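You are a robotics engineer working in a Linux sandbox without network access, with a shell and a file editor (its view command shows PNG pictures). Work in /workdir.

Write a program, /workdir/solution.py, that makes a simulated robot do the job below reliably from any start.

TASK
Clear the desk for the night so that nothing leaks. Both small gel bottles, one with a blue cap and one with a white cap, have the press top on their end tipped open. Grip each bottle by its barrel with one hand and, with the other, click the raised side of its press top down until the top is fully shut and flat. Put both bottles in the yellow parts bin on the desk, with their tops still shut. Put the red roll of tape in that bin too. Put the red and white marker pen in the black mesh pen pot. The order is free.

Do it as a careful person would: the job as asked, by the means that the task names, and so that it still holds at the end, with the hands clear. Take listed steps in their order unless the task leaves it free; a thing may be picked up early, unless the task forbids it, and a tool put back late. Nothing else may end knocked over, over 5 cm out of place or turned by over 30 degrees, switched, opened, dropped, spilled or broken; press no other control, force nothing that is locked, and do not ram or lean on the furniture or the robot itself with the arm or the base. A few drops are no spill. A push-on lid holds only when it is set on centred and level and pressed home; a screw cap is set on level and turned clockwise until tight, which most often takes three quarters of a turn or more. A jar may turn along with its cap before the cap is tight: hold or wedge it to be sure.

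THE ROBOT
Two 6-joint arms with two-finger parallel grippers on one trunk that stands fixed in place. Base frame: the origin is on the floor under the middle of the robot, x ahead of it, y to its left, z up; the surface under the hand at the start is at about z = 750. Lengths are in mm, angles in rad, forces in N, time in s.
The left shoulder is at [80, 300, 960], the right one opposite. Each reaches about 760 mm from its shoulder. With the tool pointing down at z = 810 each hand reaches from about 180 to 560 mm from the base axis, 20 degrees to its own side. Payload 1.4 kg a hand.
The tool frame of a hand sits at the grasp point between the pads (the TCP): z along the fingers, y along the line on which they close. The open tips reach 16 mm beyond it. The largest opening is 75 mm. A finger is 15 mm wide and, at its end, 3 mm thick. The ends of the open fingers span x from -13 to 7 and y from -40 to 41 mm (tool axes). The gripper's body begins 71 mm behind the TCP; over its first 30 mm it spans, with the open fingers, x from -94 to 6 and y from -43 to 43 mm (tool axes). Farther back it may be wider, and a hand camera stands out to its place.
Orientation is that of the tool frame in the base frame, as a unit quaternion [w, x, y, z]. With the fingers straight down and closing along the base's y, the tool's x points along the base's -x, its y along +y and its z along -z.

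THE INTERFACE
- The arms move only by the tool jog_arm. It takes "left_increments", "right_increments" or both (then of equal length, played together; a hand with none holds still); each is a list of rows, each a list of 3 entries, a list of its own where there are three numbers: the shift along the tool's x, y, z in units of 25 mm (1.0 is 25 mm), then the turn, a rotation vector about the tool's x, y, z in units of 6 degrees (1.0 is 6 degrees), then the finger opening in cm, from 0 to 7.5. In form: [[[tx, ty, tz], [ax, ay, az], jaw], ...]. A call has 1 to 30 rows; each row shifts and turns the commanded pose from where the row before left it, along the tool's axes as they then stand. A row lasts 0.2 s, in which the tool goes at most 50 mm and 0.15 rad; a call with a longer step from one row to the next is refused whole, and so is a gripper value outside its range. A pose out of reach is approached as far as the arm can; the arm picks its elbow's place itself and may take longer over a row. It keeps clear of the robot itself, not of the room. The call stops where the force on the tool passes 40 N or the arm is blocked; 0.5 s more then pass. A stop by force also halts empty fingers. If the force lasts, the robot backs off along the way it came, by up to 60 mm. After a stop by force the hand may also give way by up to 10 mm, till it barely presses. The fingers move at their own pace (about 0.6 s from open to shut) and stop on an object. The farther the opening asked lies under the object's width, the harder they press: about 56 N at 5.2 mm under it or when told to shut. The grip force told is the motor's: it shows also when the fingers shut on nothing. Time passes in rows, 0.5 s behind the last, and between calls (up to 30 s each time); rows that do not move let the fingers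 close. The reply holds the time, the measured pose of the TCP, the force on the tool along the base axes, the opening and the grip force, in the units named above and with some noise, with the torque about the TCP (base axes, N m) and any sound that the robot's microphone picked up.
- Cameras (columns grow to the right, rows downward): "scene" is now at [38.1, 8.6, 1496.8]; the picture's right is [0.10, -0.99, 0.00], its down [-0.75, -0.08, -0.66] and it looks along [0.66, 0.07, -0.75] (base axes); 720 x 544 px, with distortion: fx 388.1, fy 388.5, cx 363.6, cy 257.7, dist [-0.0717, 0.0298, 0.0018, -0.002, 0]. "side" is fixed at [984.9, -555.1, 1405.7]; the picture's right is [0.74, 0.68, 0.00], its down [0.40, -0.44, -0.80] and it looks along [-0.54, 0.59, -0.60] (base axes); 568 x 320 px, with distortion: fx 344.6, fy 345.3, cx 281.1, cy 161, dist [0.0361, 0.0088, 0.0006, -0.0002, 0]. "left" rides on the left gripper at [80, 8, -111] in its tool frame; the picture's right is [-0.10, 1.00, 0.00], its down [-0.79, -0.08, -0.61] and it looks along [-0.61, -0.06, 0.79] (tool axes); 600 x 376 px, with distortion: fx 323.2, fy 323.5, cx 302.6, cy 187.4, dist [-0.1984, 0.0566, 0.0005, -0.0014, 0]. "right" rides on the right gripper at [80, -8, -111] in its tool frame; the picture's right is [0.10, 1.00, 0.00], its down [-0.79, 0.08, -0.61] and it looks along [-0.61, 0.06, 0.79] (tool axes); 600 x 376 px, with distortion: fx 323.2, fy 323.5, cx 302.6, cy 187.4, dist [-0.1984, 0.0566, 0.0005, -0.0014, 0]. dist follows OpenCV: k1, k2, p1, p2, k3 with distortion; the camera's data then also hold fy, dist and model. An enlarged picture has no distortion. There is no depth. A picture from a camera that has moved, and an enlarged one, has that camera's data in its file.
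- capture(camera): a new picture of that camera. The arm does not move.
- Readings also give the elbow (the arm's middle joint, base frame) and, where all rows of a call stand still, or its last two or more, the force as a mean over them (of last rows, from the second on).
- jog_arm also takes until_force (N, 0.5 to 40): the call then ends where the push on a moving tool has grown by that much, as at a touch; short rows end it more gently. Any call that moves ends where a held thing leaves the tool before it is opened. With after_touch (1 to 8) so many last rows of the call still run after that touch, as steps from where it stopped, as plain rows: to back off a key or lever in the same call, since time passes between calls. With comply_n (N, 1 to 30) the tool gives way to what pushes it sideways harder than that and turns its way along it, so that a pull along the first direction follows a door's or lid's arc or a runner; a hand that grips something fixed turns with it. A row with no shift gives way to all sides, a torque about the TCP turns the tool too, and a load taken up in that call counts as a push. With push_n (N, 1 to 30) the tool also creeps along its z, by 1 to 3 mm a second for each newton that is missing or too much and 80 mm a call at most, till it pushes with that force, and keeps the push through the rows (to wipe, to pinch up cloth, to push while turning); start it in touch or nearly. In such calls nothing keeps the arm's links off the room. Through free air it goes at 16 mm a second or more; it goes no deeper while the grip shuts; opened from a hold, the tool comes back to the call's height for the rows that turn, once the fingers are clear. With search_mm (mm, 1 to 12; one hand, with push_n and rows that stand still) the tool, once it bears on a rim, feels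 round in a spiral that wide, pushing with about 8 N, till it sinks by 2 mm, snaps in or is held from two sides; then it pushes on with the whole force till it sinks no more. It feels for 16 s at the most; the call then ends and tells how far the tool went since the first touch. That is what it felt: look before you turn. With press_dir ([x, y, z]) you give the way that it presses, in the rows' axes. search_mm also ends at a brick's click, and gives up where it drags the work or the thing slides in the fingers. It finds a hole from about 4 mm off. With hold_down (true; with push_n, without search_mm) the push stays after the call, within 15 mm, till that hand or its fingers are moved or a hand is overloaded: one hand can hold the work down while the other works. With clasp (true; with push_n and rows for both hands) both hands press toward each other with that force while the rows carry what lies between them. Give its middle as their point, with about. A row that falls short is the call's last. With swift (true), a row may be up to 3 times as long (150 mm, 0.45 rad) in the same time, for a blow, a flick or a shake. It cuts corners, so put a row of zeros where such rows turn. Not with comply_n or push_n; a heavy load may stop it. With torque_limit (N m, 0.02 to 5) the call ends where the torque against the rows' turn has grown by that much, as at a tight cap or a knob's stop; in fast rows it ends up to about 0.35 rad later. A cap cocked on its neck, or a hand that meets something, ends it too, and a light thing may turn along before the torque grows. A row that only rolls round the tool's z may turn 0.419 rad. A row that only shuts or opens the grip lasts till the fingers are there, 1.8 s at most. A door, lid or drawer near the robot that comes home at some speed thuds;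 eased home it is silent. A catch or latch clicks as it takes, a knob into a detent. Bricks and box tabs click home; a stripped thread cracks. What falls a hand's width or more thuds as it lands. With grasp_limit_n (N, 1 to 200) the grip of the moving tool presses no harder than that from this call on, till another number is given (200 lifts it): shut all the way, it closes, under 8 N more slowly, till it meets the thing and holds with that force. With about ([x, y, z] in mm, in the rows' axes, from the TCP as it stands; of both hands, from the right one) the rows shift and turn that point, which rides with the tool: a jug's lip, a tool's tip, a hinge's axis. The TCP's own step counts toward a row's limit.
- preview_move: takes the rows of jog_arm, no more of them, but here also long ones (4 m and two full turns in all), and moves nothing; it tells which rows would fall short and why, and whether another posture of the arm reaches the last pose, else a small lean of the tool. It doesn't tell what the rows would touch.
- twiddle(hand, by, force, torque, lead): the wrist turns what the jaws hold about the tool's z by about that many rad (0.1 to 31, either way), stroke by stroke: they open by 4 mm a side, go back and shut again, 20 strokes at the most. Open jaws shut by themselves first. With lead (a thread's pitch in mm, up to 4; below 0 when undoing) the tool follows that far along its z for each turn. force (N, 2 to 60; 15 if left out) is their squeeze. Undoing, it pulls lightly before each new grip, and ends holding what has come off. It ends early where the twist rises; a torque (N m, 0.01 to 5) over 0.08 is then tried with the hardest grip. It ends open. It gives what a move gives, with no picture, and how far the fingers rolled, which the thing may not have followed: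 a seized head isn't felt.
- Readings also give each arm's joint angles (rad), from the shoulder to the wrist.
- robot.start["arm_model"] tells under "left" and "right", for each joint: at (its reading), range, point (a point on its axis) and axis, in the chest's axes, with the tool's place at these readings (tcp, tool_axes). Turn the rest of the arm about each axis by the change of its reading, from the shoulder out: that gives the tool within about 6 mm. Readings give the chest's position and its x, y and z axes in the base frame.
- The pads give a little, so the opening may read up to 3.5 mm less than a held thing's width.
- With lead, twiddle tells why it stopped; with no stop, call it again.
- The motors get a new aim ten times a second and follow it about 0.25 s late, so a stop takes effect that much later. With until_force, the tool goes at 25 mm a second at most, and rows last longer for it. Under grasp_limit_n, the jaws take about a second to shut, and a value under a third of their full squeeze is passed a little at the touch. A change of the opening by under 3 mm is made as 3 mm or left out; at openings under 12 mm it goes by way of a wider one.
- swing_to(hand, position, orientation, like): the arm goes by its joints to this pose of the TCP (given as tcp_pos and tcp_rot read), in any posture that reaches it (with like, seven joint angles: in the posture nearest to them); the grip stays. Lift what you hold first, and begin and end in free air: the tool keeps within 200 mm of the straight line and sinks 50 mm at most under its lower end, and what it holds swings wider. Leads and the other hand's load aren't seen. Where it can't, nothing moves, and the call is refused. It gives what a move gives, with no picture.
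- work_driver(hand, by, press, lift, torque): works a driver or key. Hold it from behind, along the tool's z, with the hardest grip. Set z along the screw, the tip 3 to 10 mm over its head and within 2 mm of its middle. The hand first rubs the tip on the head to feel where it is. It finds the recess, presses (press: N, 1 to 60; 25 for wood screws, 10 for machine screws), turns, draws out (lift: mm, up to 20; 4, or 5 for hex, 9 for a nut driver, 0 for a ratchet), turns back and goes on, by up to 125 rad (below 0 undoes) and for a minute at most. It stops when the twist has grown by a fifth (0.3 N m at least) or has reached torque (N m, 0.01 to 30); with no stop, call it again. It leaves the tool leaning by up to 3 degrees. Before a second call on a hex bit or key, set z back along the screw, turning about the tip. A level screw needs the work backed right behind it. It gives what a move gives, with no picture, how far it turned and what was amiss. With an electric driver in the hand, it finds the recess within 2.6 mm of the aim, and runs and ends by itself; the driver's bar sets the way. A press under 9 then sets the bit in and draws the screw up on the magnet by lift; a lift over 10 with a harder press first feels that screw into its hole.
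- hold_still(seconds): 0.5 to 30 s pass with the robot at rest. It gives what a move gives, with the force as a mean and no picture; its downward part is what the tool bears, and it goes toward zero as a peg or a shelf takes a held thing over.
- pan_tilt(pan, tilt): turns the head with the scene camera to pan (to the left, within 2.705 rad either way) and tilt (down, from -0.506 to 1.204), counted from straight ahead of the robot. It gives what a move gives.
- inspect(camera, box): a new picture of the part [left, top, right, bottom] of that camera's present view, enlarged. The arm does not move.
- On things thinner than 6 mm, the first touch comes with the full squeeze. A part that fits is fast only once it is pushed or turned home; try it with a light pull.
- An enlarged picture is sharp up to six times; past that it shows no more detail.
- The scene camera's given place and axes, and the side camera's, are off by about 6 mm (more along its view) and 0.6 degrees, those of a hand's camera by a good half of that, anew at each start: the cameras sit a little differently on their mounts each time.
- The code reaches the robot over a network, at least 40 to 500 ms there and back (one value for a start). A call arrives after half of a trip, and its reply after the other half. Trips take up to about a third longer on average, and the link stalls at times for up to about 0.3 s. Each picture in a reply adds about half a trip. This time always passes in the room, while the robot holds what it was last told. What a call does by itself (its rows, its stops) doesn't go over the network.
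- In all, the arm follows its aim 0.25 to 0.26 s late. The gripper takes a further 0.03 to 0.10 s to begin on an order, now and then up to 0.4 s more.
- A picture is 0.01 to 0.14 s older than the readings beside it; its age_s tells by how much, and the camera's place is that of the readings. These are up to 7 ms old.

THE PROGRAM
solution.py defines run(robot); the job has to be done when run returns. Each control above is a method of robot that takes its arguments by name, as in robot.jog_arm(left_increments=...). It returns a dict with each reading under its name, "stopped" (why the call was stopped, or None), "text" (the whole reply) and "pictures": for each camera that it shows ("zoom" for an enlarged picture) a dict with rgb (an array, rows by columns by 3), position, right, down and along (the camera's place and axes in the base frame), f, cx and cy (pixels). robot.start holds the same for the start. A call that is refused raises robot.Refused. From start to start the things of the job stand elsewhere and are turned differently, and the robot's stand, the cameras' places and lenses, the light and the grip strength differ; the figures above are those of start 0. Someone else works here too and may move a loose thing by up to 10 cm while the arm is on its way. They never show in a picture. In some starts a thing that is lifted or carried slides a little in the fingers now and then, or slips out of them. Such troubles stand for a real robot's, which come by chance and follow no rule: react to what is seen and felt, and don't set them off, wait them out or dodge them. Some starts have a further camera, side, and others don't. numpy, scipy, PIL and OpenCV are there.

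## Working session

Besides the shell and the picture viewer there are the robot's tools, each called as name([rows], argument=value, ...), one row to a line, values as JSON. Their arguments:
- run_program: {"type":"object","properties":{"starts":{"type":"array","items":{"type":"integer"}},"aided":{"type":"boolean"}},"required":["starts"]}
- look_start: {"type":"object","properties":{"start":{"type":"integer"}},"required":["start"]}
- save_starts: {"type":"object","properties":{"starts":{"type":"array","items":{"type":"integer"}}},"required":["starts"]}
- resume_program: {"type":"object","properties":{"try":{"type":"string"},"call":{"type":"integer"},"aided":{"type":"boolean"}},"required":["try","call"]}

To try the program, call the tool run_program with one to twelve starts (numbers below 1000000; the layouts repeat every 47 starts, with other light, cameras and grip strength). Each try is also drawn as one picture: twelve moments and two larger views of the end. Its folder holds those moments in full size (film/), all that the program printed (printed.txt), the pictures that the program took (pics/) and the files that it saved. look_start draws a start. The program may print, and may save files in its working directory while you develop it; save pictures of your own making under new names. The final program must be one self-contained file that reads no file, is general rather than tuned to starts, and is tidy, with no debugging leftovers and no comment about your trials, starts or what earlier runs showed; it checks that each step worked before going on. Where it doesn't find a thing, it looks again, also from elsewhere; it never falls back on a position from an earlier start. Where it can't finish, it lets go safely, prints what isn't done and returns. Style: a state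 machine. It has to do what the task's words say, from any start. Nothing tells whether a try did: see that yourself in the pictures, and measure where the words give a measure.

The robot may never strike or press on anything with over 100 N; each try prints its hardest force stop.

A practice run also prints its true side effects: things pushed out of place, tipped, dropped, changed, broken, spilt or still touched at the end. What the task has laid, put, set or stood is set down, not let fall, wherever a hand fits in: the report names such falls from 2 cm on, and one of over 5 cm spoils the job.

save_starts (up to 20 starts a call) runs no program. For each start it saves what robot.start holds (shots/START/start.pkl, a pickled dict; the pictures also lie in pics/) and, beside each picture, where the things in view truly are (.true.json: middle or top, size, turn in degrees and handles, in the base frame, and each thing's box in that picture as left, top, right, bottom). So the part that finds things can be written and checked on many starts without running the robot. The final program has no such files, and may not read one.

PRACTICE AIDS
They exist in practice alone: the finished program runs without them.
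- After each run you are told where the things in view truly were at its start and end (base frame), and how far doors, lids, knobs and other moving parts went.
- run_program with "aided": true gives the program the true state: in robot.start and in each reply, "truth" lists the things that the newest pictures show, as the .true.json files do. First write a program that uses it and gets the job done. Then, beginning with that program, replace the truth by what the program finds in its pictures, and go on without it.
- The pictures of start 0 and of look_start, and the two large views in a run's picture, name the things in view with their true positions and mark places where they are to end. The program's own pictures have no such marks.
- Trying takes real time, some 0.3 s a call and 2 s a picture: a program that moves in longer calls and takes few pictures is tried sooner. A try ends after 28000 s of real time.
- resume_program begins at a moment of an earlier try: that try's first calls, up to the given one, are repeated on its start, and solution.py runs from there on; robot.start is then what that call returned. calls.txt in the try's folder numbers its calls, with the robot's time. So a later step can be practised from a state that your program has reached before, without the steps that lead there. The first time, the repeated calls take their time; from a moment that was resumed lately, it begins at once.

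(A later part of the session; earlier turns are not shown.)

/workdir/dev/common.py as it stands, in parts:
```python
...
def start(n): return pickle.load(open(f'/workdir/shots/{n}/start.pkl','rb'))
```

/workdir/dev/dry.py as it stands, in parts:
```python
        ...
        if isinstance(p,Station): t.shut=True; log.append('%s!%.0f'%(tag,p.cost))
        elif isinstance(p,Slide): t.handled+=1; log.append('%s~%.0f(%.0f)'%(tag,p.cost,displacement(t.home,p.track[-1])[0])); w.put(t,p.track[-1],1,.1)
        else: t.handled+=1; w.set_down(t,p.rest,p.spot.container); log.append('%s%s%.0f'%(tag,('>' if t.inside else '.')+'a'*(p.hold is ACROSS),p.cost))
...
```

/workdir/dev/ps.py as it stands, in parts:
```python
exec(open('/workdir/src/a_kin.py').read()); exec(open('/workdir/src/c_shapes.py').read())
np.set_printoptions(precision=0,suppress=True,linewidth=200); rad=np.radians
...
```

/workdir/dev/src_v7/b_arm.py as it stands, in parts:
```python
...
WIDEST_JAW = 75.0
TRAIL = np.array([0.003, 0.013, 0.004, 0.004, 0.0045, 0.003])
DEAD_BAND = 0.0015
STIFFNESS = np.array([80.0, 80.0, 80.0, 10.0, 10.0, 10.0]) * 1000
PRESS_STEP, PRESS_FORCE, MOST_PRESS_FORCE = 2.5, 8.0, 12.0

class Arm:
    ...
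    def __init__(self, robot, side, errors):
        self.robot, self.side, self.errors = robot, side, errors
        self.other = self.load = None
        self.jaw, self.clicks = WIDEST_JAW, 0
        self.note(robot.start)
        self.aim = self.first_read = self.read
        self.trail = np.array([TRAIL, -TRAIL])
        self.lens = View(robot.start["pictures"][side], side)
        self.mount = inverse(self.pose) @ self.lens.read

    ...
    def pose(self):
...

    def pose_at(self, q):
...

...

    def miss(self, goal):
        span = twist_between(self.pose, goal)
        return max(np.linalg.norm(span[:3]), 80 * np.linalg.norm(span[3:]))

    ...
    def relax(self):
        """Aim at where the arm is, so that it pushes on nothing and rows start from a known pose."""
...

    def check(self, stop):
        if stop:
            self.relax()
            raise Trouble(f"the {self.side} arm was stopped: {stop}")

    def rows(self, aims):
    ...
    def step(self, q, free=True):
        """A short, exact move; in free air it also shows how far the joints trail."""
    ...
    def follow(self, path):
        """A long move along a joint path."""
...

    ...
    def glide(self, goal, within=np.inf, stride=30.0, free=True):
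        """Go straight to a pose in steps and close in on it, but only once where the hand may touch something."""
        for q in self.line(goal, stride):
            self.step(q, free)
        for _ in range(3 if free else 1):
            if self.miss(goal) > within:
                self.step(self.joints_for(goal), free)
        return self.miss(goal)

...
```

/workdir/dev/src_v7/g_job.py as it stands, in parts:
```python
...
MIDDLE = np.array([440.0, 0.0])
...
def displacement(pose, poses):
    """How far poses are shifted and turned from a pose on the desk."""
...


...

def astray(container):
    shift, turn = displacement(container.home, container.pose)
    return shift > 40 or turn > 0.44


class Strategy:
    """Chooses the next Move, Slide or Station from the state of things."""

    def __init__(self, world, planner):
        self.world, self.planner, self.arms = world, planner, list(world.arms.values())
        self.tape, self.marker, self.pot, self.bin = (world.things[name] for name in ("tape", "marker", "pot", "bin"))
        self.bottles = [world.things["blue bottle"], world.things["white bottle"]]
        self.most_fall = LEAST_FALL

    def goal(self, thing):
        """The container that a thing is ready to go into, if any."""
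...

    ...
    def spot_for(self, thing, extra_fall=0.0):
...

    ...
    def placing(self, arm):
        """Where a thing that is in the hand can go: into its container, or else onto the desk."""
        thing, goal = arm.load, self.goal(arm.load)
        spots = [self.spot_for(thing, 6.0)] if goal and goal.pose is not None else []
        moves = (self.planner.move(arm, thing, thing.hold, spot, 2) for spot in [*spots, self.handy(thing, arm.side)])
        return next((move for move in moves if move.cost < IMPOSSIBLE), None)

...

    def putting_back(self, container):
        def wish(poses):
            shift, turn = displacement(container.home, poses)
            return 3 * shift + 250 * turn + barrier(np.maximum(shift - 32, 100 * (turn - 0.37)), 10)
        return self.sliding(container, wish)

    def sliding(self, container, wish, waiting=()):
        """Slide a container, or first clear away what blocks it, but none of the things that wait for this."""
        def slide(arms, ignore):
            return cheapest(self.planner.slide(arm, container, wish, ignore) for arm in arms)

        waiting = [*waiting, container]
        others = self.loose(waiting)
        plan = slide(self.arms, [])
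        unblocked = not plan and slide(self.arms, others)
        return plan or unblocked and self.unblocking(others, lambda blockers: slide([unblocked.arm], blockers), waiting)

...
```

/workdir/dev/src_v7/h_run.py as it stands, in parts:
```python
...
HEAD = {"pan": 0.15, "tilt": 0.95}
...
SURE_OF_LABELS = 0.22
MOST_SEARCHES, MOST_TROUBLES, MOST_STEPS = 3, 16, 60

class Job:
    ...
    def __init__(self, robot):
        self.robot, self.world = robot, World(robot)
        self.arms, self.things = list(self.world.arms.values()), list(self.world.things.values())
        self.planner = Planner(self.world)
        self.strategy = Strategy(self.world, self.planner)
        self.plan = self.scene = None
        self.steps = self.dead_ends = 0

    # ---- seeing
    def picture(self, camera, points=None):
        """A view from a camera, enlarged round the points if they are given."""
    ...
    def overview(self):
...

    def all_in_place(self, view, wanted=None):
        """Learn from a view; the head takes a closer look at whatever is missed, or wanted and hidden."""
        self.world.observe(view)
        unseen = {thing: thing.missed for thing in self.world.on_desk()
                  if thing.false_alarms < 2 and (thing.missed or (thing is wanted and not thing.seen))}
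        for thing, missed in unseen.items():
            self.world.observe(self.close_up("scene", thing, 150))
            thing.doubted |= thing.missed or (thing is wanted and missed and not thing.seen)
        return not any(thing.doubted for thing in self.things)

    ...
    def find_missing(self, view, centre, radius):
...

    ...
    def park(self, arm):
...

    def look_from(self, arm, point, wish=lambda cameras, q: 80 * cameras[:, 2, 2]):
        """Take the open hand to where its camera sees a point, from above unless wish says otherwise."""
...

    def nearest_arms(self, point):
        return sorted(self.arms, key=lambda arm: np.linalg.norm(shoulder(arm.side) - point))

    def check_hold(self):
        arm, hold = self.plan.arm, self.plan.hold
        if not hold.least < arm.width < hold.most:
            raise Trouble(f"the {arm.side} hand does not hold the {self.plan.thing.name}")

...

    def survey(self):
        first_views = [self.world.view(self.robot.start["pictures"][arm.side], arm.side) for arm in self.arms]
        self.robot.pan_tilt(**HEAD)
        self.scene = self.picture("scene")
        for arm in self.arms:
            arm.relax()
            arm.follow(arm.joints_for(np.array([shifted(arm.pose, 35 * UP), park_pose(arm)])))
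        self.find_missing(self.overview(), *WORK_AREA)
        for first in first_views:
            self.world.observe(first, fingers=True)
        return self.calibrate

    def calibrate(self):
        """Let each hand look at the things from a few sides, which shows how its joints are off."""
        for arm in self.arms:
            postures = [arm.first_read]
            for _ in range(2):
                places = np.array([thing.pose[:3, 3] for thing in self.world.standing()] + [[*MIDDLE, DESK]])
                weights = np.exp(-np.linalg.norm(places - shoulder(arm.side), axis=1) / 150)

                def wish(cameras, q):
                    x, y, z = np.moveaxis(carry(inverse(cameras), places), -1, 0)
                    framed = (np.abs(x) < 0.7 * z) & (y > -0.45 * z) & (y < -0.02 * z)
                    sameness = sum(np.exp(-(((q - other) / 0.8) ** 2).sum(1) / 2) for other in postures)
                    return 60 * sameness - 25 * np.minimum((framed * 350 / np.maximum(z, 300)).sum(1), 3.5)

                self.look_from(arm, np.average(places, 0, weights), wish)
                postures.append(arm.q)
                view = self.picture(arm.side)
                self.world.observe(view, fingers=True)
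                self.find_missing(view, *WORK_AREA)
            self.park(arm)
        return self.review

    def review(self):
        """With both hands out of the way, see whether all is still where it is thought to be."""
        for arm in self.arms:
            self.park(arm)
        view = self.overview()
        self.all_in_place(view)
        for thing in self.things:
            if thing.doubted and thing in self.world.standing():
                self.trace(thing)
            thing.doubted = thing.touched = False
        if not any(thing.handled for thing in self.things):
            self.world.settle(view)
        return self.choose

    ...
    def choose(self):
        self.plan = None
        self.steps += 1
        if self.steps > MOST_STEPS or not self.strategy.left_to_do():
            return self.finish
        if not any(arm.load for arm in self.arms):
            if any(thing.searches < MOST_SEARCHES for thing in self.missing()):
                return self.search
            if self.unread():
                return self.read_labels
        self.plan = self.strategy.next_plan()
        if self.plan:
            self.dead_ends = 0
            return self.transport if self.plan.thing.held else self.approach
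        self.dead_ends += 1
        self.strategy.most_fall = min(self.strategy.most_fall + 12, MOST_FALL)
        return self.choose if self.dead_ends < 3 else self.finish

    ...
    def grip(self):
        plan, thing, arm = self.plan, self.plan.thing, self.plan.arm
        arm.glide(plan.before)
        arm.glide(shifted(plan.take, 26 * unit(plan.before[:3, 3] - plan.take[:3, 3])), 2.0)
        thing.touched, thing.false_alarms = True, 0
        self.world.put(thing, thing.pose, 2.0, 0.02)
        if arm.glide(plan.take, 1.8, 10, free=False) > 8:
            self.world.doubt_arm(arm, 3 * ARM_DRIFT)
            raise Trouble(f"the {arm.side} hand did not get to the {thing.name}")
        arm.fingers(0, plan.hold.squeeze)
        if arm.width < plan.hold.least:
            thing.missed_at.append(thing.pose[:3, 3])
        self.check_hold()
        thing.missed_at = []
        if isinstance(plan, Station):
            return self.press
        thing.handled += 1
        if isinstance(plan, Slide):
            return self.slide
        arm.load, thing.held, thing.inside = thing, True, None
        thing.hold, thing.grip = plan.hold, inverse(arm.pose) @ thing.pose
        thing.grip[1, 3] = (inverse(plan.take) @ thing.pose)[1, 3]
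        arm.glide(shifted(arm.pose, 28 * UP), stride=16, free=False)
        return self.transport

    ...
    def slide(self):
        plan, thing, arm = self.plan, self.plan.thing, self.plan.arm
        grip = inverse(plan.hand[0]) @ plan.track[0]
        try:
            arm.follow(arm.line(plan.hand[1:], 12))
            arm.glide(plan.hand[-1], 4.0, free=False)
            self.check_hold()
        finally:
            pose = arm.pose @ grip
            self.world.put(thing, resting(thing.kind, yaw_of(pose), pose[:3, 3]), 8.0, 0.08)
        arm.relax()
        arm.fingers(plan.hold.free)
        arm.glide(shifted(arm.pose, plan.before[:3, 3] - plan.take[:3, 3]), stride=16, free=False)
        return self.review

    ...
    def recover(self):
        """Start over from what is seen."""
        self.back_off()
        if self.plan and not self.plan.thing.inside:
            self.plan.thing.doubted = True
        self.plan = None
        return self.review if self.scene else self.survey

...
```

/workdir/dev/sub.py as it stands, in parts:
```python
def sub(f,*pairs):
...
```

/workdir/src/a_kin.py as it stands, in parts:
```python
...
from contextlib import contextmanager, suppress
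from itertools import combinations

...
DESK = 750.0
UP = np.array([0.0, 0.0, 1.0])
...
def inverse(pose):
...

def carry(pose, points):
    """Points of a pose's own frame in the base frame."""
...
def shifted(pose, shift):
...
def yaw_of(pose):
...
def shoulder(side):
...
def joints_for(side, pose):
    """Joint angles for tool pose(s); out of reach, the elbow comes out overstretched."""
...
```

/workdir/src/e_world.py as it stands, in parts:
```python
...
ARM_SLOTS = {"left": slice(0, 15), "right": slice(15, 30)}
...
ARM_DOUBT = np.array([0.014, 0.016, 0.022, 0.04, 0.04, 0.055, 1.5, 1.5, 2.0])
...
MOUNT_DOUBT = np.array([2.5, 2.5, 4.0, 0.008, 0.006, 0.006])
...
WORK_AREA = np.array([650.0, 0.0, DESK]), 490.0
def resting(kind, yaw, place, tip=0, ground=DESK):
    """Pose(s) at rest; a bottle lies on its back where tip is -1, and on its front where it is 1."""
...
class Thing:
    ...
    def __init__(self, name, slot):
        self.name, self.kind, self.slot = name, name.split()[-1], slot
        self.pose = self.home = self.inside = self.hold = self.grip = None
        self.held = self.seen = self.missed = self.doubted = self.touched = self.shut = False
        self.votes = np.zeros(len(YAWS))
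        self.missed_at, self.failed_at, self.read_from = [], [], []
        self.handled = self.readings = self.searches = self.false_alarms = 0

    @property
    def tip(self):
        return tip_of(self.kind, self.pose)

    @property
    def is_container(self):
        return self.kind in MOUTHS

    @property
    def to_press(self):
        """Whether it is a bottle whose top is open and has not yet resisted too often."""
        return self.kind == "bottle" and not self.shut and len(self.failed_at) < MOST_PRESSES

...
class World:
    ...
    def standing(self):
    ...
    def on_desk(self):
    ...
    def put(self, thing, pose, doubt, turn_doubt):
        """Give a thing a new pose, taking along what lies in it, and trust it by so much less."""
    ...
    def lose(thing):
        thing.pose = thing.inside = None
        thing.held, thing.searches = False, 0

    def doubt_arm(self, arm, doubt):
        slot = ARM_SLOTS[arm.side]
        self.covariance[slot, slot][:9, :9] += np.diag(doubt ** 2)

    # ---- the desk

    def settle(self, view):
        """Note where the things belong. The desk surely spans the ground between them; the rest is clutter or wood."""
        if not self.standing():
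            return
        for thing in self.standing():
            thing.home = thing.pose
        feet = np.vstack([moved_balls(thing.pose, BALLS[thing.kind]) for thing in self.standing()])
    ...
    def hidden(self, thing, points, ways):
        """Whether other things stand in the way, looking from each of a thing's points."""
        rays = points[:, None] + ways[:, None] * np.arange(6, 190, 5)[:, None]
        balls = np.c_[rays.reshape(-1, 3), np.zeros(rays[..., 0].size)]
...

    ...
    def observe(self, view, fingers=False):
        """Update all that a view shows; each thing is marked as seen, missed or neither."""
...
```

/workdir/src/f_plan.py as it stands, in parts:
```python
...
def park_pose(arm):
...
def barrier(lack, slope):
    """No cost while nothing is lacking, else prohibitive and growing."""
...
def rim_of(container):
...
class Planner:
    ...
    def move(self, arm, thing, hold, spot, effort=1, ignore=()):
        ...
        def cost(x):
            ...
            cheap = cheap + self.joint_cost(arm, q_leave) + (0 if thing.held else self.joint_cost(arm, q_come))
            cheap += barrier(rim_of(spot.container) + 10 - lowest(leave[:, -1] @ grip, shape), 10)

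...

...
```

```bash
cd /workdir && cat > /tmp/e1.py <<'EOF'
exec(open('/workdir/dev/sub.py').read())
sub('a_kin.py','from itertools import combinations','from itertools import combinations, takewhile')
sub('b_arm.py',
'DEAD_BAND = 0.0015\n','DEAD_BAND, BLOCKED = 0.0015, 18.0\n',
'self.jaw, self.clicks = WIDEST_JAW, 0\n','self.jaw = WIDEST_JAW\n        self.clicks = self.upsets = self.calibrations = 0\n',
'''        if stop:
            self.relax()
''','''        if stop:
            self.relax()
            self.trail = np.array([TRAIL, -TRAIL])
''',
'''            self.step(q, free)
        for _ in range(3 if free else 1):''','''            self.step(q, free)
            self.check(self.miss(self.pose_at(q)) > BLOCKED and "something is in its way")
        for _ in range(3 if free else 1):''',
'''    def miss(self, goal):''','''    @property
    def to_calibrate(self):
        return self.calibrations == 0 or (self.upsets >= MOST_UPSETS and self.calibrations < MOST_CALIBRATIONS)

    def miss(self, goal):''',
'PRESS_STEP, PRESS_FORCE','MOST_UPSETS = MOST_CALIBRATIONS = 3\nPRESS_STEP, PRESS_FORCE')
sub('e_world.py',
'np.arange(6, 190, 5)','np.arange(6, 400, 5)',
'self.missed_at, self.failed_at, self.read_from = [], [], []','self.missed_at, self.failed_grips, self.failed_at, self.read_from, self.stops = [], [], [], [], []',
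'''    # ---- the desk
''','''    def forget(self, arm):
        """Give up what is known of an arm's errors, and trust the places of the things less."""
        slot = ARM_SLOTS[arm.side]
        self.errors[slot] = self.covariance[slot] = self.covariance[:, slot] = 0
        self.covariance[slot, slot] = np.diag(np.r_[ARM_DOUBT, MOUNT_DOUBT] ** 2)
        for thing in self.standing():
            self.put(thing, thing.pose, 4.0, 0.02)

    def agreement(self):
        """How many more things on the desk the last view has shown than missed."""
        return sum(int(thing.seen) - int(thing.missed) for thing in self.on_desk())

    # ---- the desk
''')
sub('f_plan.py',
'''            cheap += barrier(rim_of(spot.container) + 10''','''            cheap += 60 * thing.failed_grips.count((arm, hold))
            cheap += barrier(rim_of(spot.container) + 10''')
sub('g_job.py',
('def astray(container):','class Strategy'),'''def apart(pose, other):
    shift, turn = displacement(pose, other)
    return shift > 40 or turn > 0.44


def astray(container):
    return apart(container.home, container.pose)


''',
'''        spots = [self.spot_for(thing, 6.0)] if goal and goal.pose is not None else []''',
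'''        spots = [self.spot_for(thing, 6.0)] if goal and goal.pose is not None and not arm.to_calibrate else []''',
('    def putting_back(self, container):','    def sliding('),'''    def putting_back(self, container):
        """Slide a container home, or else to an earlier stop on its way from there."""
        def toward(goal):
            def wish(poses):
                shift, turn = displacement(goal, poses)
                return 3 * shift + 250 * turn + barrier(np.maximum(shift - 32, 100 * (turn - 0.37)), 10)
            return self.sliding(container, wish)

        goals = takewhile(lambda goal: apart(goal, container.pose), [container.home, *container.stops])
        return next(filter(None, map(toward, goals)), None)

''')
sub('h_run.py',
'MOST_SEARCHES, MOST_TROUBLES, MOST_STEPS = 3, 16, 60','MOST_LOOKS, MOST_SEARCHES, MOST_TROUBLES, MOST_STEPS = 5, 3, 16, 60',
'''        self.world.observe(view)
        unseen = {''','''        self.world.observe(view)
        if view.camera in self.world.arms:
            self.world.arms[view.camera].upsets += self.world.agreement() < 0
        unseen = {''',
('''    def nearest_arms(self''','    def check_hold'),'''    def look_round(self, arm, postures):
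        """Take the hand to where it sees several things, in a posture unlike the given ones."""
        places = np.array([thing.pose[:3, 3] for thing in self.world.on_desk()] + [[*MIDDLE, DESK]])
        weights = np.exp(-np.linalg.norm(places - shoulder(arm.side), axis=1) / 150)

        def wish(cameras, q):
            x, y, z = np.moveaxis(carry(inverse(cameras), places), -1, 0)
            framed = (np.abs(x) < 0.7 * z) & (y > -0.45 * z) & (y < -0.02 * z)
            sameness = sum(np.exp(-(((q - other) / 0.8) ** 2).sum(1) / 2) for other in postures)
            return 60 * sameness - 25 * np.minimum((framed * 350 / np.maximum(z, 300)).sum(1), 3.5)

        self.look_from(arm, np.average(places, 0, weights), wish)

    def nearest_arms(self, point):
        return sorted(self.arms, key=lambda arm: np.linalg.norm(shoulder(arm.side) - point))

''',
('    def survey(self):','    def review(self):'),'''    def survey(self):
        self.first_views = {arm: self.world.view(self.robot.start["pictures"][arm.side], arm.side) for arm in self.arms}
        self.robot.pan_tilt(**HEAD)
        self.scene = self.picture("scene")
        for arm in self.arms:
            arm.relax()
            arm.follow(arm.joints_for(np.array([shifted(arm.pose, 35 * UP), park_pose(arm)])))
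        self.find_missing(self.overview(), *WORK_AREA)
        return self.calibrate

    def calibrate(self):
        """Let a hand look at the things from several sides, until they show how its joints are off."""
        arm = next(arm for arm in self.arms if arm.to_calibrate)
        if arm.calibrations:
            self.world.forget(arm)
        arm.calibrations, arm.upsets = arm.calibrations + 1, 0
        postures, agreed = [arm.first_read], 0
        while agreed < 2 and len(postures) <= MOST_LOOKS:
            self.look_round(arm, postures)
            postures.append(arm.q)
            view = self.picture(arm.side)
            self.world.observe(view, fingers=True)
            agreed += self.world.agreement() > 1
            if self.world.agreement() < 0:
                self.world.forget(arm)
                agreed = 0
            self.find_missing(view, *WORK_AREA)
        if arm in self.first_views:
            self.world.observe(self.first_views.pop(arm), fingers=True)
        self.park(arm)
        return self.calibrate if arm.other.to_calibrate else self.review

''',
'self.plan = self.scene = None\n','self.plan = self.scene = None\n        self.first_views = {}\n',
'''            if any(thing.searches < MOST_SEARCHES''','''            if any(arm.to_calibrate for arm in self.arms):
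                return self.calibrate
            if any(thing.searches < MOST_SEARCHES''',
'''        thing.touched, thing.false_alarms = True, 0
''','''        thing.touched, thing.false_alarms = True, 0
        thing.failed_grips.append((arm, plan.hold))
''',
'''        thing.missed_at = []
''','''        thing.missed_at, thing.failed_grips = [], []
''',
'''            self.world.put(thing, resting(thing.kind, yaw_of(pose), pose[:3, 3]), 8.0, 0.08)
''','''            self.world.put(thing, resting(thing.kind, yaw_of(pose), pose[:3, 3]), 8.0, 0.08)
            thing.stops.append(thing.pose)
''',
'''        if self.plan and not self.plan.thing.inside:
            self.plan.thing.doubted = True
''','''        if self.plan:
            self.plan.arm.upsets += 1
            self.plan.thing.doubted = not self.plan.thing.inside
''')
EOF
python3 /tmp/e1.py && sed -i 's/w.put(t,p.track\[-1\],1,.1)/w.put(t,p.track[-1],1,.1); t.stops.append(t.pose)/' dev/dry.py && cat dev/fake.py | head -40
```

```text
exec(open('/workdir/dev/lib.py').read())
from common import truth,start
class R: pass
PARKQ={s:joints_for(s,frame([380,400*SIDE[s],1060],pointing(rad(15)*SIDE[s],rad(35)))) for s in SIDE}
def true_pose(t,kind): return frame(t['centre'][:2]+[DESK+REST_HEIGHT[kind]],spin('z',rad(t['yaw'])))
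def setup(n):
    r=R(); r.start=start(n); w=World(r); tr=truth(n)
    for k,t in w.things.items(): t.pose=true_pose(tr[TRUE[k]],t.kind); t.home=t.pose
    w.settle(w.view(r.start['pictures']['scene'],'scene'))
    for s,a in w.arms.items(): a.read=PARKQ[s]
    return w,Planner(w)
def reachable(side):
    def wish(pose):
        d=shoulder(side)[:2]-pose[:,:2,3]; D=np.linalg.norm(d,axis=1); psi=np.arccos(np.clip((-pose[:,:2,1]*d).sum(1)/D,-1,1))
        return 1.5*np.maximum(D-np.interp(psi,[.5,1.05,1.5],[660,620,585]),0)
    return wish
```

```bash
cd /workdir && cat > /tmp/e2.py <<'EOF'
exec(open('/workdir/dev/sub.py').read())
sub('b_arm.py',
'self.clicks = self.upsets = self.calibrations = 0\n','self.clicks, self.calibrations, self.upsets = 0, 0, MOST_UPSETS\n',
'return self.calibrations == 0 or (self.upsets >= MOST_UPSETS and self.calibrations < MOST_CALIBRATIONS)',
'return self.upsets >= MOST_UPSETS and self.calibrations < MOST_CALIBRATIONS')
sub('h_run.py',
'arm.calibrations, arm.upsets = arm.calibrations + 1, 0\n','arm.calibrations += 1\n',
'''        if arm in self.first_views:''','''        arm.upsets = 0
        if arm in self.first_views:''')
EOF
python3 /tmp/e2.py && ./mk.sh && (OMP_NUM_THREADS=1 python3 dev/dry.py 17 > dev/dry4.txt 2>&1 &)
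```

```text
built builds/8.py
```

run_program(starts=[13,17,19,6,43,45], aided=true)

```text
start 13: the program ran to its end; ended at 620 s after 414 calls; force stops 0; side effects: none; picture: runs/029_start13/film.png
truly, at the start (base frame, mm): hand gel bottle middle [721.0, -21.0, 794.0], turned 101.0 degrees; blue press top middle [721.0, -21.0, 850.0], turned to 20.0 degrees (shut 0.0, open 20.0); parts bin middle [800.0, 279.0, 812.0], turned 116.0 degrees; nearly empty gel bottle middle [552.0, 69.0, 794.0], turned 128.0 degrees; white press top middle [552.0, 69.0, 850.0], turned to 20.0 degrees (shut 0.0, open 20.0); insulating tape middle [429.0, 272.0, 759.0], turned 79.0 degrees; marker pen middle [655.0, -33.0, 759.0], turned -43.0 degrees; pen pot middle [549.0, 391.0, 799.0], turned -105.0 degrees; rechargeable battery middle [324.0, 436.0, 778.0], turned 140.0 degrees; rechargeable battery middle [349.0, 461.0, 778.0], turned 29.0 degrees; rechargeable battery middle [298.0, 461.0, 778.0], turned 103.0 degrees; rechargeable battery middle [324.0, 486.0, 778.0], turned -8.0 degrees; battery rack middle [311.0, 474.0, 761.0], turned -45.0 degrees; test button middle [407.0, 527.0, 786.0], slid to -0.0 (shut 0.0, open 2.0); battery tester middle [429.0, 549.0, 779.0], turned -45.0 degrees; battery tester lid middle [443.0, 563.0, 806.0], turned to -0.0 degrees (shut 0.0, open 125.0)
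truly, at the end (base frame, mm): hand gel bottle middle [812.0, 258.0, 798.0], turned 27.0 degrees; blue press top middle [812.0, 258.0, 854.0], turned to 0.0 degrees (shut 0.0, open 20.0); parts bin middle [801.0, 262.0, 812.0], turned 115.0 degrees; nearly empty gel bottle middle [870.0, 293.0, 798.0], turned -162.0 degrees; white press top middle [870.0, 293.0, 854.0], turned to 0.0 degrees (shut 0.0, open 20.0); insulating tape middle [744.0, 241.0, 763.0], turned 169.0 degrees; marker pen middle [547.0, 381.0, 821.0], turned 143.0 degrees; pen pot middle [549.0, 391.0, 799.0], turned -105.0 degrees; rechargeable battery middle [324.0, 436.0, 778.0], turned 140.0 degrees; rechargeable battery middle [349.0, 461.0, 778.0], turned 29.0 degrees; rechargeable battery middle [298.0, 461.0, 778.0], turned 103.0 degrees; rechargeable battery middle [324.0, 486.0, 778.0], turned -8.0 degrees; test button middle [407.0, 527.0, 786.0], slid to -0.0 (shut 0.0, open 2.0); battery tester lid middle [443.0, 563.0, 806.0], turned to -0.0 degrees (shut 0.0, open 125.0); rechargeable battery middle [273.0, 486.0, 778.0], turned 66.0 degrees; rechargeable battery middle [298.0, 512.0, 778.0], turned -45.0 degrees
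truly, parts that move: blue press top turns from 0 (shut) to 20 (open) degrees: 20 at the start, -0 to 20 on the way, 0 at the end; white press top turns from 0 (shut) to 20 (open) degrees: 20 at the start, -0 to 20 on the way, 0 at the end; test button slides from 0 (shut) to 2 (open) mm: -0 at the start, -0 to -0 on the way, -0 at the end; battery tester lid turns from 0 (shut) to 125 (open) degrees: -0 at the start, -0 to -0 on the way, -0 at the end
trouble: the left arm was stopped: stopped in row 5 (left hand): the held thing left the tool; the commanded pose is now the measured one
trouble: the left arm was stopped: stopped (left hand): the held thing left the tool; the commanded pose is now the measured one
calls 414 pictures 64 clock 620.2

start 17: the program ran to its end; ended at 1205 s after 593 calls; force stops 0; side effects: gel bottle/cap was dropped, not set down; picture: runs/029_start17/film.png
truly, at the start (base frame, mm): hand gel bottle middle [614.0, -90.0, 794.0], turned 10.0 degrees; blue press top middle [615.0, -90.0, 850.0], turned to 20.0 degrees (shut 0.0, open 20.0); parts bin middle [781.0, 158.0, 812.0], turned 133.0 degrees; nearly empty gel bottle middle [553.0, 174.0, 794.0], turned -91.0 degrees; white press top middle [553.0, 174.0, 850.0], turned to 20.0 degrees (shut 0.0, open 20.0); insulating tape middle [496.0, 79.0, 759.0], turned -98.0 degrees; marker pen middle [718.0, -23.0, 759.0], turned -23.0 degrees; pen pot middle [593.0, 293.0, 799.0], turned 149.0 degrees; rechargeable battery middle [430.0, 400.0, 778.0], turned 140.0 degrees; rechargeable battery middle [404.0, 426.0, 778.0], turned 103.0 degrees; rechargeable battery middle [455.0, 426.0, 778.0], turned 29.0 degrees; rechargeable battery middle [379.0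, 451.0, 778.0], turned 66.0 degrees; battery rack middle [417.0, 438.0, 761.0], turned -45.0 degrees; rechargeable battery middle [430.0, 451.0, 778.0], turned -8.0 degrees; rechargeable battery middle [404.0, 477.0, 778.0], turned -45.0 degrees; white gel bottle cap middle [553.0, 174.0, 836.0], turned -91.0 degrees
truly, at the end (base frame, mm): hand gel bottle middle [671.0, 5.0, 762.0], turned 101.0 degrees; blue press top middle [725.0, 15.0, 762.0], turned to 0.0 degrees (shut 0.0, open 20.0); parts bin middle [781.0, 141.0, 812.0], turned 130.0 degrees; nearly empty gel bottle middle [752.0, 78.0, 798.0], turned -4.0 degrees; white press top middle [752.0, 78.0, 854.0], turned to 0.0 degrees (shut 0.0, open 20.0); insulating tape middle [746.0, 125.0, 763.0], turned -54.0 degrees; marker pen middle [719.0, -33.0, 759.0], turned 0.0 degrees; pen pot middle [593.0, 293.0, 799.0], turned 149.0 degrees; rechargeable battery middle [404.0, 426.0, 778.0], turned 103.0 degrees; rechargeable battery middle [379.0, 451.0, 778.0], turned 66.0 degrees; rechargeable battery middle [430.0, 400.0, 778.0], turned 140.0 degrees; rechargeable battery middle [430.0, 451.0, 778.0], turned -8.0 degrees; rechargeable battery middle [404.0, 477.0, 778.0], turned -45.0 degrees; rechargeable battery middle [455.0, 426.0, 778.0], turned 29.0 degrees; battery rack middle [417.0, 438.0, 761.0], turned -45.0 degrees; test button middle [513.0, 491.0, 786.0], slid to -0.0 (shut 0.0, open 2.0)
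truly, parts that move: blue press top turns from 0 (shut) to 20 (open) degrees: 20 at the start, -0 to 20 on the way, 0 at the end; white press top turns from 0 (shut) to 20 (open) degrees: 20 at the start, -0 to 20 on the way, 0 at the end; test button slides from 0 (shut) to 2 (open) mm: -0 at the start, -0 to -0 on the way, -0 at the end; battery tester lid turns from 0 (shut) to 125 (open) degrees: -0 at the start, -0 to -0 on the way, -0 at the end
trouble: the left arm was stopped: stopped in row 7 (left hand): the held thing left the tool; the commanded pose is now the measured one
trouble: the top of the white bottle did not click
trouble: the right arm was stopped: something is in its way
trouble: the right arm was stopped: something is in its way
trouble: the right arm was stopped: something is in its way
not done: put the blue bottle away
not done: put the marker away
calls 593 pictures 103 clock 1205.2

start 19: the program ran to its end; ended at 938 s after 538 calls; force stops 0; side effects: none; picture: runs/029_start19/film.png
truly, at the start (base frame, mm): hand gel bottle middle [676.0, -65.0, 794.0], turned 139.0 degrees; blue press top middle [676.0, -65.0, 850.0], turned to 20.0 degrees (shut 0.0, open 20.0); parts bin middle [808.0, 345.0, 812.0], turned 178.0 degrees; nearly empty gel bottle middle [542.0, 58.0, 794.0], turned 49.0 degrees; white press top middle [542.0, 58.0, 850.0], turned to 20.0 degrees (shut 0.0, open 20.0); insulating tape middle [334.0, 206.0, 759.0], turned 167.0 degrees; marker pen middle [646.0, 24.0, 759.0], turned -125.0 degrees; pen pot middle [592.0, 238.0, 799.0], turned -112.0 degrees; rechargeable battery middle [324.0, 436.0, 778.0], turned 140.0 degrees; rechargeable battery middle [349.0, 461.0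, 778.0], turned 29.0 degrees; rechargeable battery middle [298.0, 461.0, 778.0], turned 103.0 degrees; rechargeable battery middle [324.0, 486.0, 778.0], turned -8.0 degrees; battery rack middle [311.0, 474.0, 761.0], turned -45.0 degrees; test button middle [407.0, 527.0, 786.0], slid to -0.0 (shut 0.0, open 2.0); battery tester middle [429.0, 549.0, 779.0], turned -45.0 degrees; battery tester lid middle [443.0, 563.0, 806.0], turned to -0.0 degrees (shut 0.0, open 125.0)
truly, at the end (base frame, mm): hand gel bottle middle [792.0, 268.0, 798.0], turned -46.0 degrees; blue press top middle [792.0, 268.0, 854.0], turned to 0.0 degrees (shut 0.0, open 20.0); parts bin middle [812.0, 337.0, 812.0], turned 172.0 degrees; nearly empty gel bottle middle [811.0, 311.0, 798.0], turned 127.0 degrees; white press top middle [811.0, 311.0, 854.0], turned to 0.0 degrees (shut 0.0, open 20.0); insulating tape middle [822.0, 391.0, 763.0], turned 17.0 degrees; marker pen middle [581.0, 225.0, 819.0], turned -163.0 degrees; pen pot middle [592.0, 238.0, 799.0], turned -112.0 degrees; rechargeable battery middle [324.0, 436.0, 778.0], turned 140.0 degrees; rechargeable battery middle [349.0, 461.0, 778.0], turned 29.0 degrees; rechargeable battery middle [298.0, 461.0, 778.0], turned 103.0 degrees; rechargeable battery middle [324.0, 486.0, 778.0], turned -8.0 degrees; test button middle [407.0, 527.0, 786.0], slid to -0.0 (shut 0.0, open 2.0); battery tester lid middle [443.0, 563.0, 806.0], turned to -0.0 degrees (shut 0.0, open 125.0); rechargeable battery middle [273.0, 486.0, 778.0], turned 66.0 degrees; rechargeable battery middle [298.0, 512.0, 778.0], turned -45.0 degrees
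truly, parts that move: blue press top turns from 0 (shut) to 20 (open) degrees: 20 at the start, -0 to 20 on the way, 0 at the end; white press top turns from 0 (shut) to 20 (open) degrees: 20 at the start, -0 to 20 on the way, 0 at the end; test button slides from 0 (shut) to 2 (open) mm: -0 at the start, -0 to -0 on the way, -0 at the end; battery tester lid turns from 0 (shut) to 125 (open) degrees: -0 at the start, -0 to -0 on the way, -0 at the end
trouble: the top of the white bottle did not click
calls 538 pictures 69 clock 937.0

start 6: the program ran to its end; ended at 1014 s after 733 calls; force stops 0; side effects: gel bottle/cap was dropped, not set down; picture: runs/029_start6/film.png
truly, at the start (base frame, mm): hand gel bottle middle [706.0, -83.0, 794.0], turned -97.0 degrees; blue press top middle [706.0, -83.0, 850.0], turned to 20.0 degrees (shut 0.0, open 20.0); parts bin middle [812.0, 266.0, 812.0], turned -163.0 degrees; nearly empty gel bottle middle [538.0, 155.0, 794.0], turned -129.0 degrees; white press top middle [538.0, 155.0, 850.0], turned to 20.0 degrees (shut 0.0, open 20.0); insulating tape middle [473.0, 209.0, 759.0], turned 97.0 degrees; marker pen middle [579.0, 47.0, 759.0], turned -71.0 degrees; pen pot middle [607.0, 349.0, 799.0], turned 35.0 degrees; rechargeable battery middle [395.0, 365.0, 778.0], turned 140.0 degrees; rechargeable battery middle [420.0, 390.0, 778.0], turned 29.0 degrees; rechargeable battery middle [369.0, 390.0, 778.0], turned 103.0 degrees; rechargeable battery middle [395.0, 416.0, 778.0], turned -8.0 degrees; battery rack middle [382.0, 403.0, 761.0], turned -45.0 degrees; rechargeable battery middle [344.0, 416.0, 778.0], turned 66.0 degrees; rechargeable battery middle [369.0, 441.0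, 778.0], turned -45.0 degrees; test button middle [477.0, 456.0, 786.0], slid to -0.0 (shut 0.0, open 2.0)
truly, at the end (base frame, mm): hand gel bottle middle [855.0, 210.0, 798.0], turned -163.0 degrees; blue press top middle [855.0, 210.0, 854.0], turned to 0.0 degrees (shut 0.0, open 20.0); parts bin middle [809.0, 261.0, 812.0], turned -149.0 degrees; nearly empty gel bottle middle [789.0, 329.0, 798.0], turned 34.0 degrees; white press top middle [789.0, 329.0, 854.0], turned to 0.0 degrees (shut 0.0, open 20.0); insulating tape middle [812.0, 270.0, 763.0], turned 11.0 degrees; marker pen middle [601.0, 352.0, 821.0], turned -62.0 degrees; pen pot middle [607.0, 349.0, 799.0], turned 35.0 degrees; rechargeable battery middle [369.0, 390.0, 778.0], turned 103.0 degrees; rechargeable battery middle [395.0, 416.0, 778.0], turned -8.0 degrees; rechargeable battery middle [344.0, 416.0, 778.0], turned 66.0 degrees; rechargeable battery middle [395.0, 365.0, 778.0], turned 140.0 degrees; rechargeable battery middle [369.0, 441.0, 778.0], turned -45.0 degrees; rechargeable battery middle [420.0, 390.0, 778.0], turned 29.0 degrees; test button middle [477.0, 456.0, 786.0], slid to -0.0 (shut 0.0, open 2.0); battery rack middle [382.0, 403.0, 761.0], turned -45.0 degrees
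truly, parts that move: blue press top turns from 0 (shut) to 20 (open) degrees: 20 at the start, 0 to 20 on the way, 0 at the end; white press top turns from 0 (shut) to 20 (open) degrees: 20 at the start, -0 to 20 on the way, 0 at the end; test button slides from 0 (shut) to 2 (open) mm: -0 at the start, -0 to -0 on the way, -0 at the end; battery tester lid turns from 0 (shut) to 125 (open) degrees: -0 at the start, -0 to -0 on the way, -0 at the end
trouble: the top of the blue bottle did not click
trouble: the top of the blue bottle did not click
trouble: the top of the blue bottle did not click
trouble: the top of the blue bottle did not click
trouble: the left arm was stopped: stopped in row 9 (left hand): the held thing left the tool; the commanded pose is now the measured one
not done: shut the blue bottle
calls 733 pictures 100 clock 1013.5

start 43: the program ran to its end; ended at 1153 s after 615 calls; force stops 0; side effects: pen pot was pushed out of place; picture: runs/029_start43/film.png
truly, at the start (base frame, mm): hand gel bottle middle [722.0, -159.0, 794.0], turned -114.0 degrees; blue press top middle [722.0, -159.0, 850.0], turned to 20.0 degrees (shut 0.0, open 20.0); parts bin middle [803.0, 146.0, 812.0], turned -12.0 degrees; nearly empty gel bottle middle [564.0, 16.0, 794.0], turned 60.0 degrees; white press top middle [564.0, 15.0, 850.0], turned to 20.0 degrees (shut 0.0, open 20.0); insulating tape middle [458.0, 76.0, 759.0], turned -120.0 degrees; marker pen middle [623.0, -97.0, 759.0], turned 7.0 degrees; pen pot middle [656.0, 260.0, 799.0], turned 37.0 degrees; rechargeable battery middle [359.0, 330.0, 778.0], turned 140.0 degrees; rechargeable battery middle [385.0, 355.0, 778.0], turned 29.0 degrees; rechargeable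 battery middle [334.0, 355.0, 778.0], turned 103.0 degrees; rechargeable battery middle [359.0, 380.0, 778.0], turned -8.0 degrees; battery rack middle [346.0, 368.0, 761.0], turned -45.0 degrees; rechargeable battery middle [308.0, 380.0, 778.0], turned 66.0 degrees; test button middle [442.0, 421.0, 786.0], slid to -0.0 (shut 0.0, open 2.0); rechargeable battery middle [334.0, 406.0, 778.0], turned -45.0 degrees
truly, at the end (base frame, mm): hand gel bottle middle [503.0, 87.0, 794.0], turned -104.0 degrees; blue press top middle [503.0, 87.0, 850.0], turned to 0.0 degrees (shut 0.0, open 20.0); parts bin middle [801.0, 144.0, 812.0], turned -9.0 degrees; nearly empty gel bottle middle [447.0, 69.0, 794.0], turned 71.0 degrees; white press top middle [447.0, 69.0, 850.0], turned to 0.0 degrees (shut 0.0, open 20.0); insulating tape middle [779.0, 177.0, 763.0], turned -107.0 degrees; marker pen middle [623.0, -97.0, 759.0], turned 7.0 degrees; pen pot middle [536.0, -28.0, 799.0], turned 36.0 degrees; battery tester lid middle [478.0, 457.0, 806.0], turned to -0.0 degrees (shut 0.0, open 125.0); test button middle [442.0, 421.0, 786.0], slid to -0.0 (shut 0.0, open 2.0); rechargeable battery middle [359.0, 380.0, 778.0], turned -8.0 degrees; rechargeable battery middle [385.0, 355.0, 778.0], turned 29.0 degrees; rechargeable battery middle [334.0, 406.0, 778.0], turned -45.0 degrees; rechargeable battery middle [334.0, 355.0, 778.0], turned 103.0 degrees; rechargeable battery middle [359.0, 330.0, 778.0], turned 140.0 degrees; rechargeable battery middle [308.0, 380.0, 778.0], turned 66.0 degrees
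truly, parts that move: blue press top turns from 0 (shut) to 20 (open) degrees: 20 at the start, -0 to 20 on the way, 0 at the end; white press top turns from 0 (shut) to 20 (open) degrees: 20 at the start, -0 to 20 on the way, 0 at the end; test button slides from 0 (shut) to 2 (open) mm: -0 at the start, -0 to -0 on the way, -0 at the end; battery tester lid turns from 0 (shut) to 125 (open) degrees: -0 at the start, -0 to -0 on the way, -0 at the end; battery charger lid turns from 0 (shut) to 125 (open) degrees: -0 at the start, -0 to -0 on the way, -0 at the end
not done: put the blue bottle away
not done: put the white bottle away
not done: put the marker away
not done: put the pot back
calls 615 pictures 79 clock 1152.7

start 45: the program ran to its end; ended at 856 s after 451 calls; force stops 0; side effects: none; picture: runs/029_start45/film.png
truly, at the start (base frame, mm): hand gel bottle middle [722.0, -103.0, 794.0], turned 99.0 degrees; blue press top middle [722.0, -103.0, 850.0], turned to 20.0 degrees (shut 0.0, open 20.0); parts bin middle [728.0, 160.0, 812.0], turned 10.0 degrees; nearly empty gel bottle middle [614.0, -41.0, 794.0], turned 32.0 degrees; white press top middle [614.0, -41.0, 850.0], turned to 20.0 degrees (shut 0.0, open 20.0); insulating tape middle [494.0, 142.0, 759.0], turned 124.0 degrees; marker pen middle [665.0, 0.0, 759.0], turned -45.0 degrees; pen pot middle [561.0, 354.0, 799.0], turned 156.0 degrees; rechargeable battery middle [395.0, 365.0, 778.0], turned 140.0 degrees; rechargeable battery middle [369.0, 390.0, 778.0], turned 103.0 degrees; rechargeable battery middle [420.0, 390.0, 778.0], turned 29.0 degrees; rechargeable battery middle [395.0, 416.0, 778.0], turned -8.0 degrees; battery rack middle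 [382.0, 403.0, 761.0], turned -45.0 degrees; rechargeable battery middle [344.0, 416.0, 778.0], turned 66.0 degrees; rechargeable battery middle [369.0, 441.0, 778.0], turned -45.0 degrees; test button middle [477.0, 456.0, 786.0], slid to -0.0 (shut 0.0, open 2.0)
truly, at the end (base frame, mm): hand gel bottle middle [757.0, 201.0, 798.0], turned 85.0 degrees; blue press top middle [757.0, 201.0, 854.0], turned to 0.0 degrees (shut 0.0, open 20.0); parts bin middle [733.0, 160.0, 812.0], turned 12.0 degrees; nearly empty gel bottle middle [752.0, 143.0, 798.0], turned 144.0 degrees; white press top middle [752.0, 143.0, 854.0], turned to 0.0 degrees (shut 0.0, open 20.0); insulating tape middle [704.0, 194.0, 763.0], turned -142.0 degrees; marker pen middle [556.0, 341.0, 819.0], turned 83.0 degrees; pen pot middle [561.0, 354.0, 799.0], turned 156.0 degrees; rechargeable battery middle [369.0, 390.0, 778.0], turned 103.0 degrees; rechargeable battery middle [395.0, 416.0, 778.0], turned -8.0 degrees; rechargeable battery middle [395.0, 365.0, 778.0], turned 140.0 degrees; rechargeable battery middle [420.0, 390.0, 778.0], turned 29.0 degrees; rechargeable battery middle [344.0, 416.0, 778.0], turned 66.0 degrees; rechargeable battery middle [369.0, 441.0, 778.0], turned -45.0 degrees; test button middle [477.0, 456.0, 786.0], slid to -0.0 (shut 0.0, open 2.0); battery rack middle [382.0, 403.0, 761.0], turned -45.0 degrees
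truly, parts that move: blue press top turns from 0 (shut) to 20 (open) degrees: 20 at the start, -0 to 20 on the way, 0 at the end; white press top turns from 0 (shut) to 20 (open) degrees: 20 at the start, -0 to 20 on the way, 0 at the end; test button slides from 0 (shut) to 2 (open) mm: -0 at the start, -0 to -0 on the way, -0 at the end; battery tester lid turns from 0 (shut) to 125 (open) degrees: -0 at the start, -0 to -0 on the way, -0 at the end
calls 451 pictures 61 clock 854.9
```

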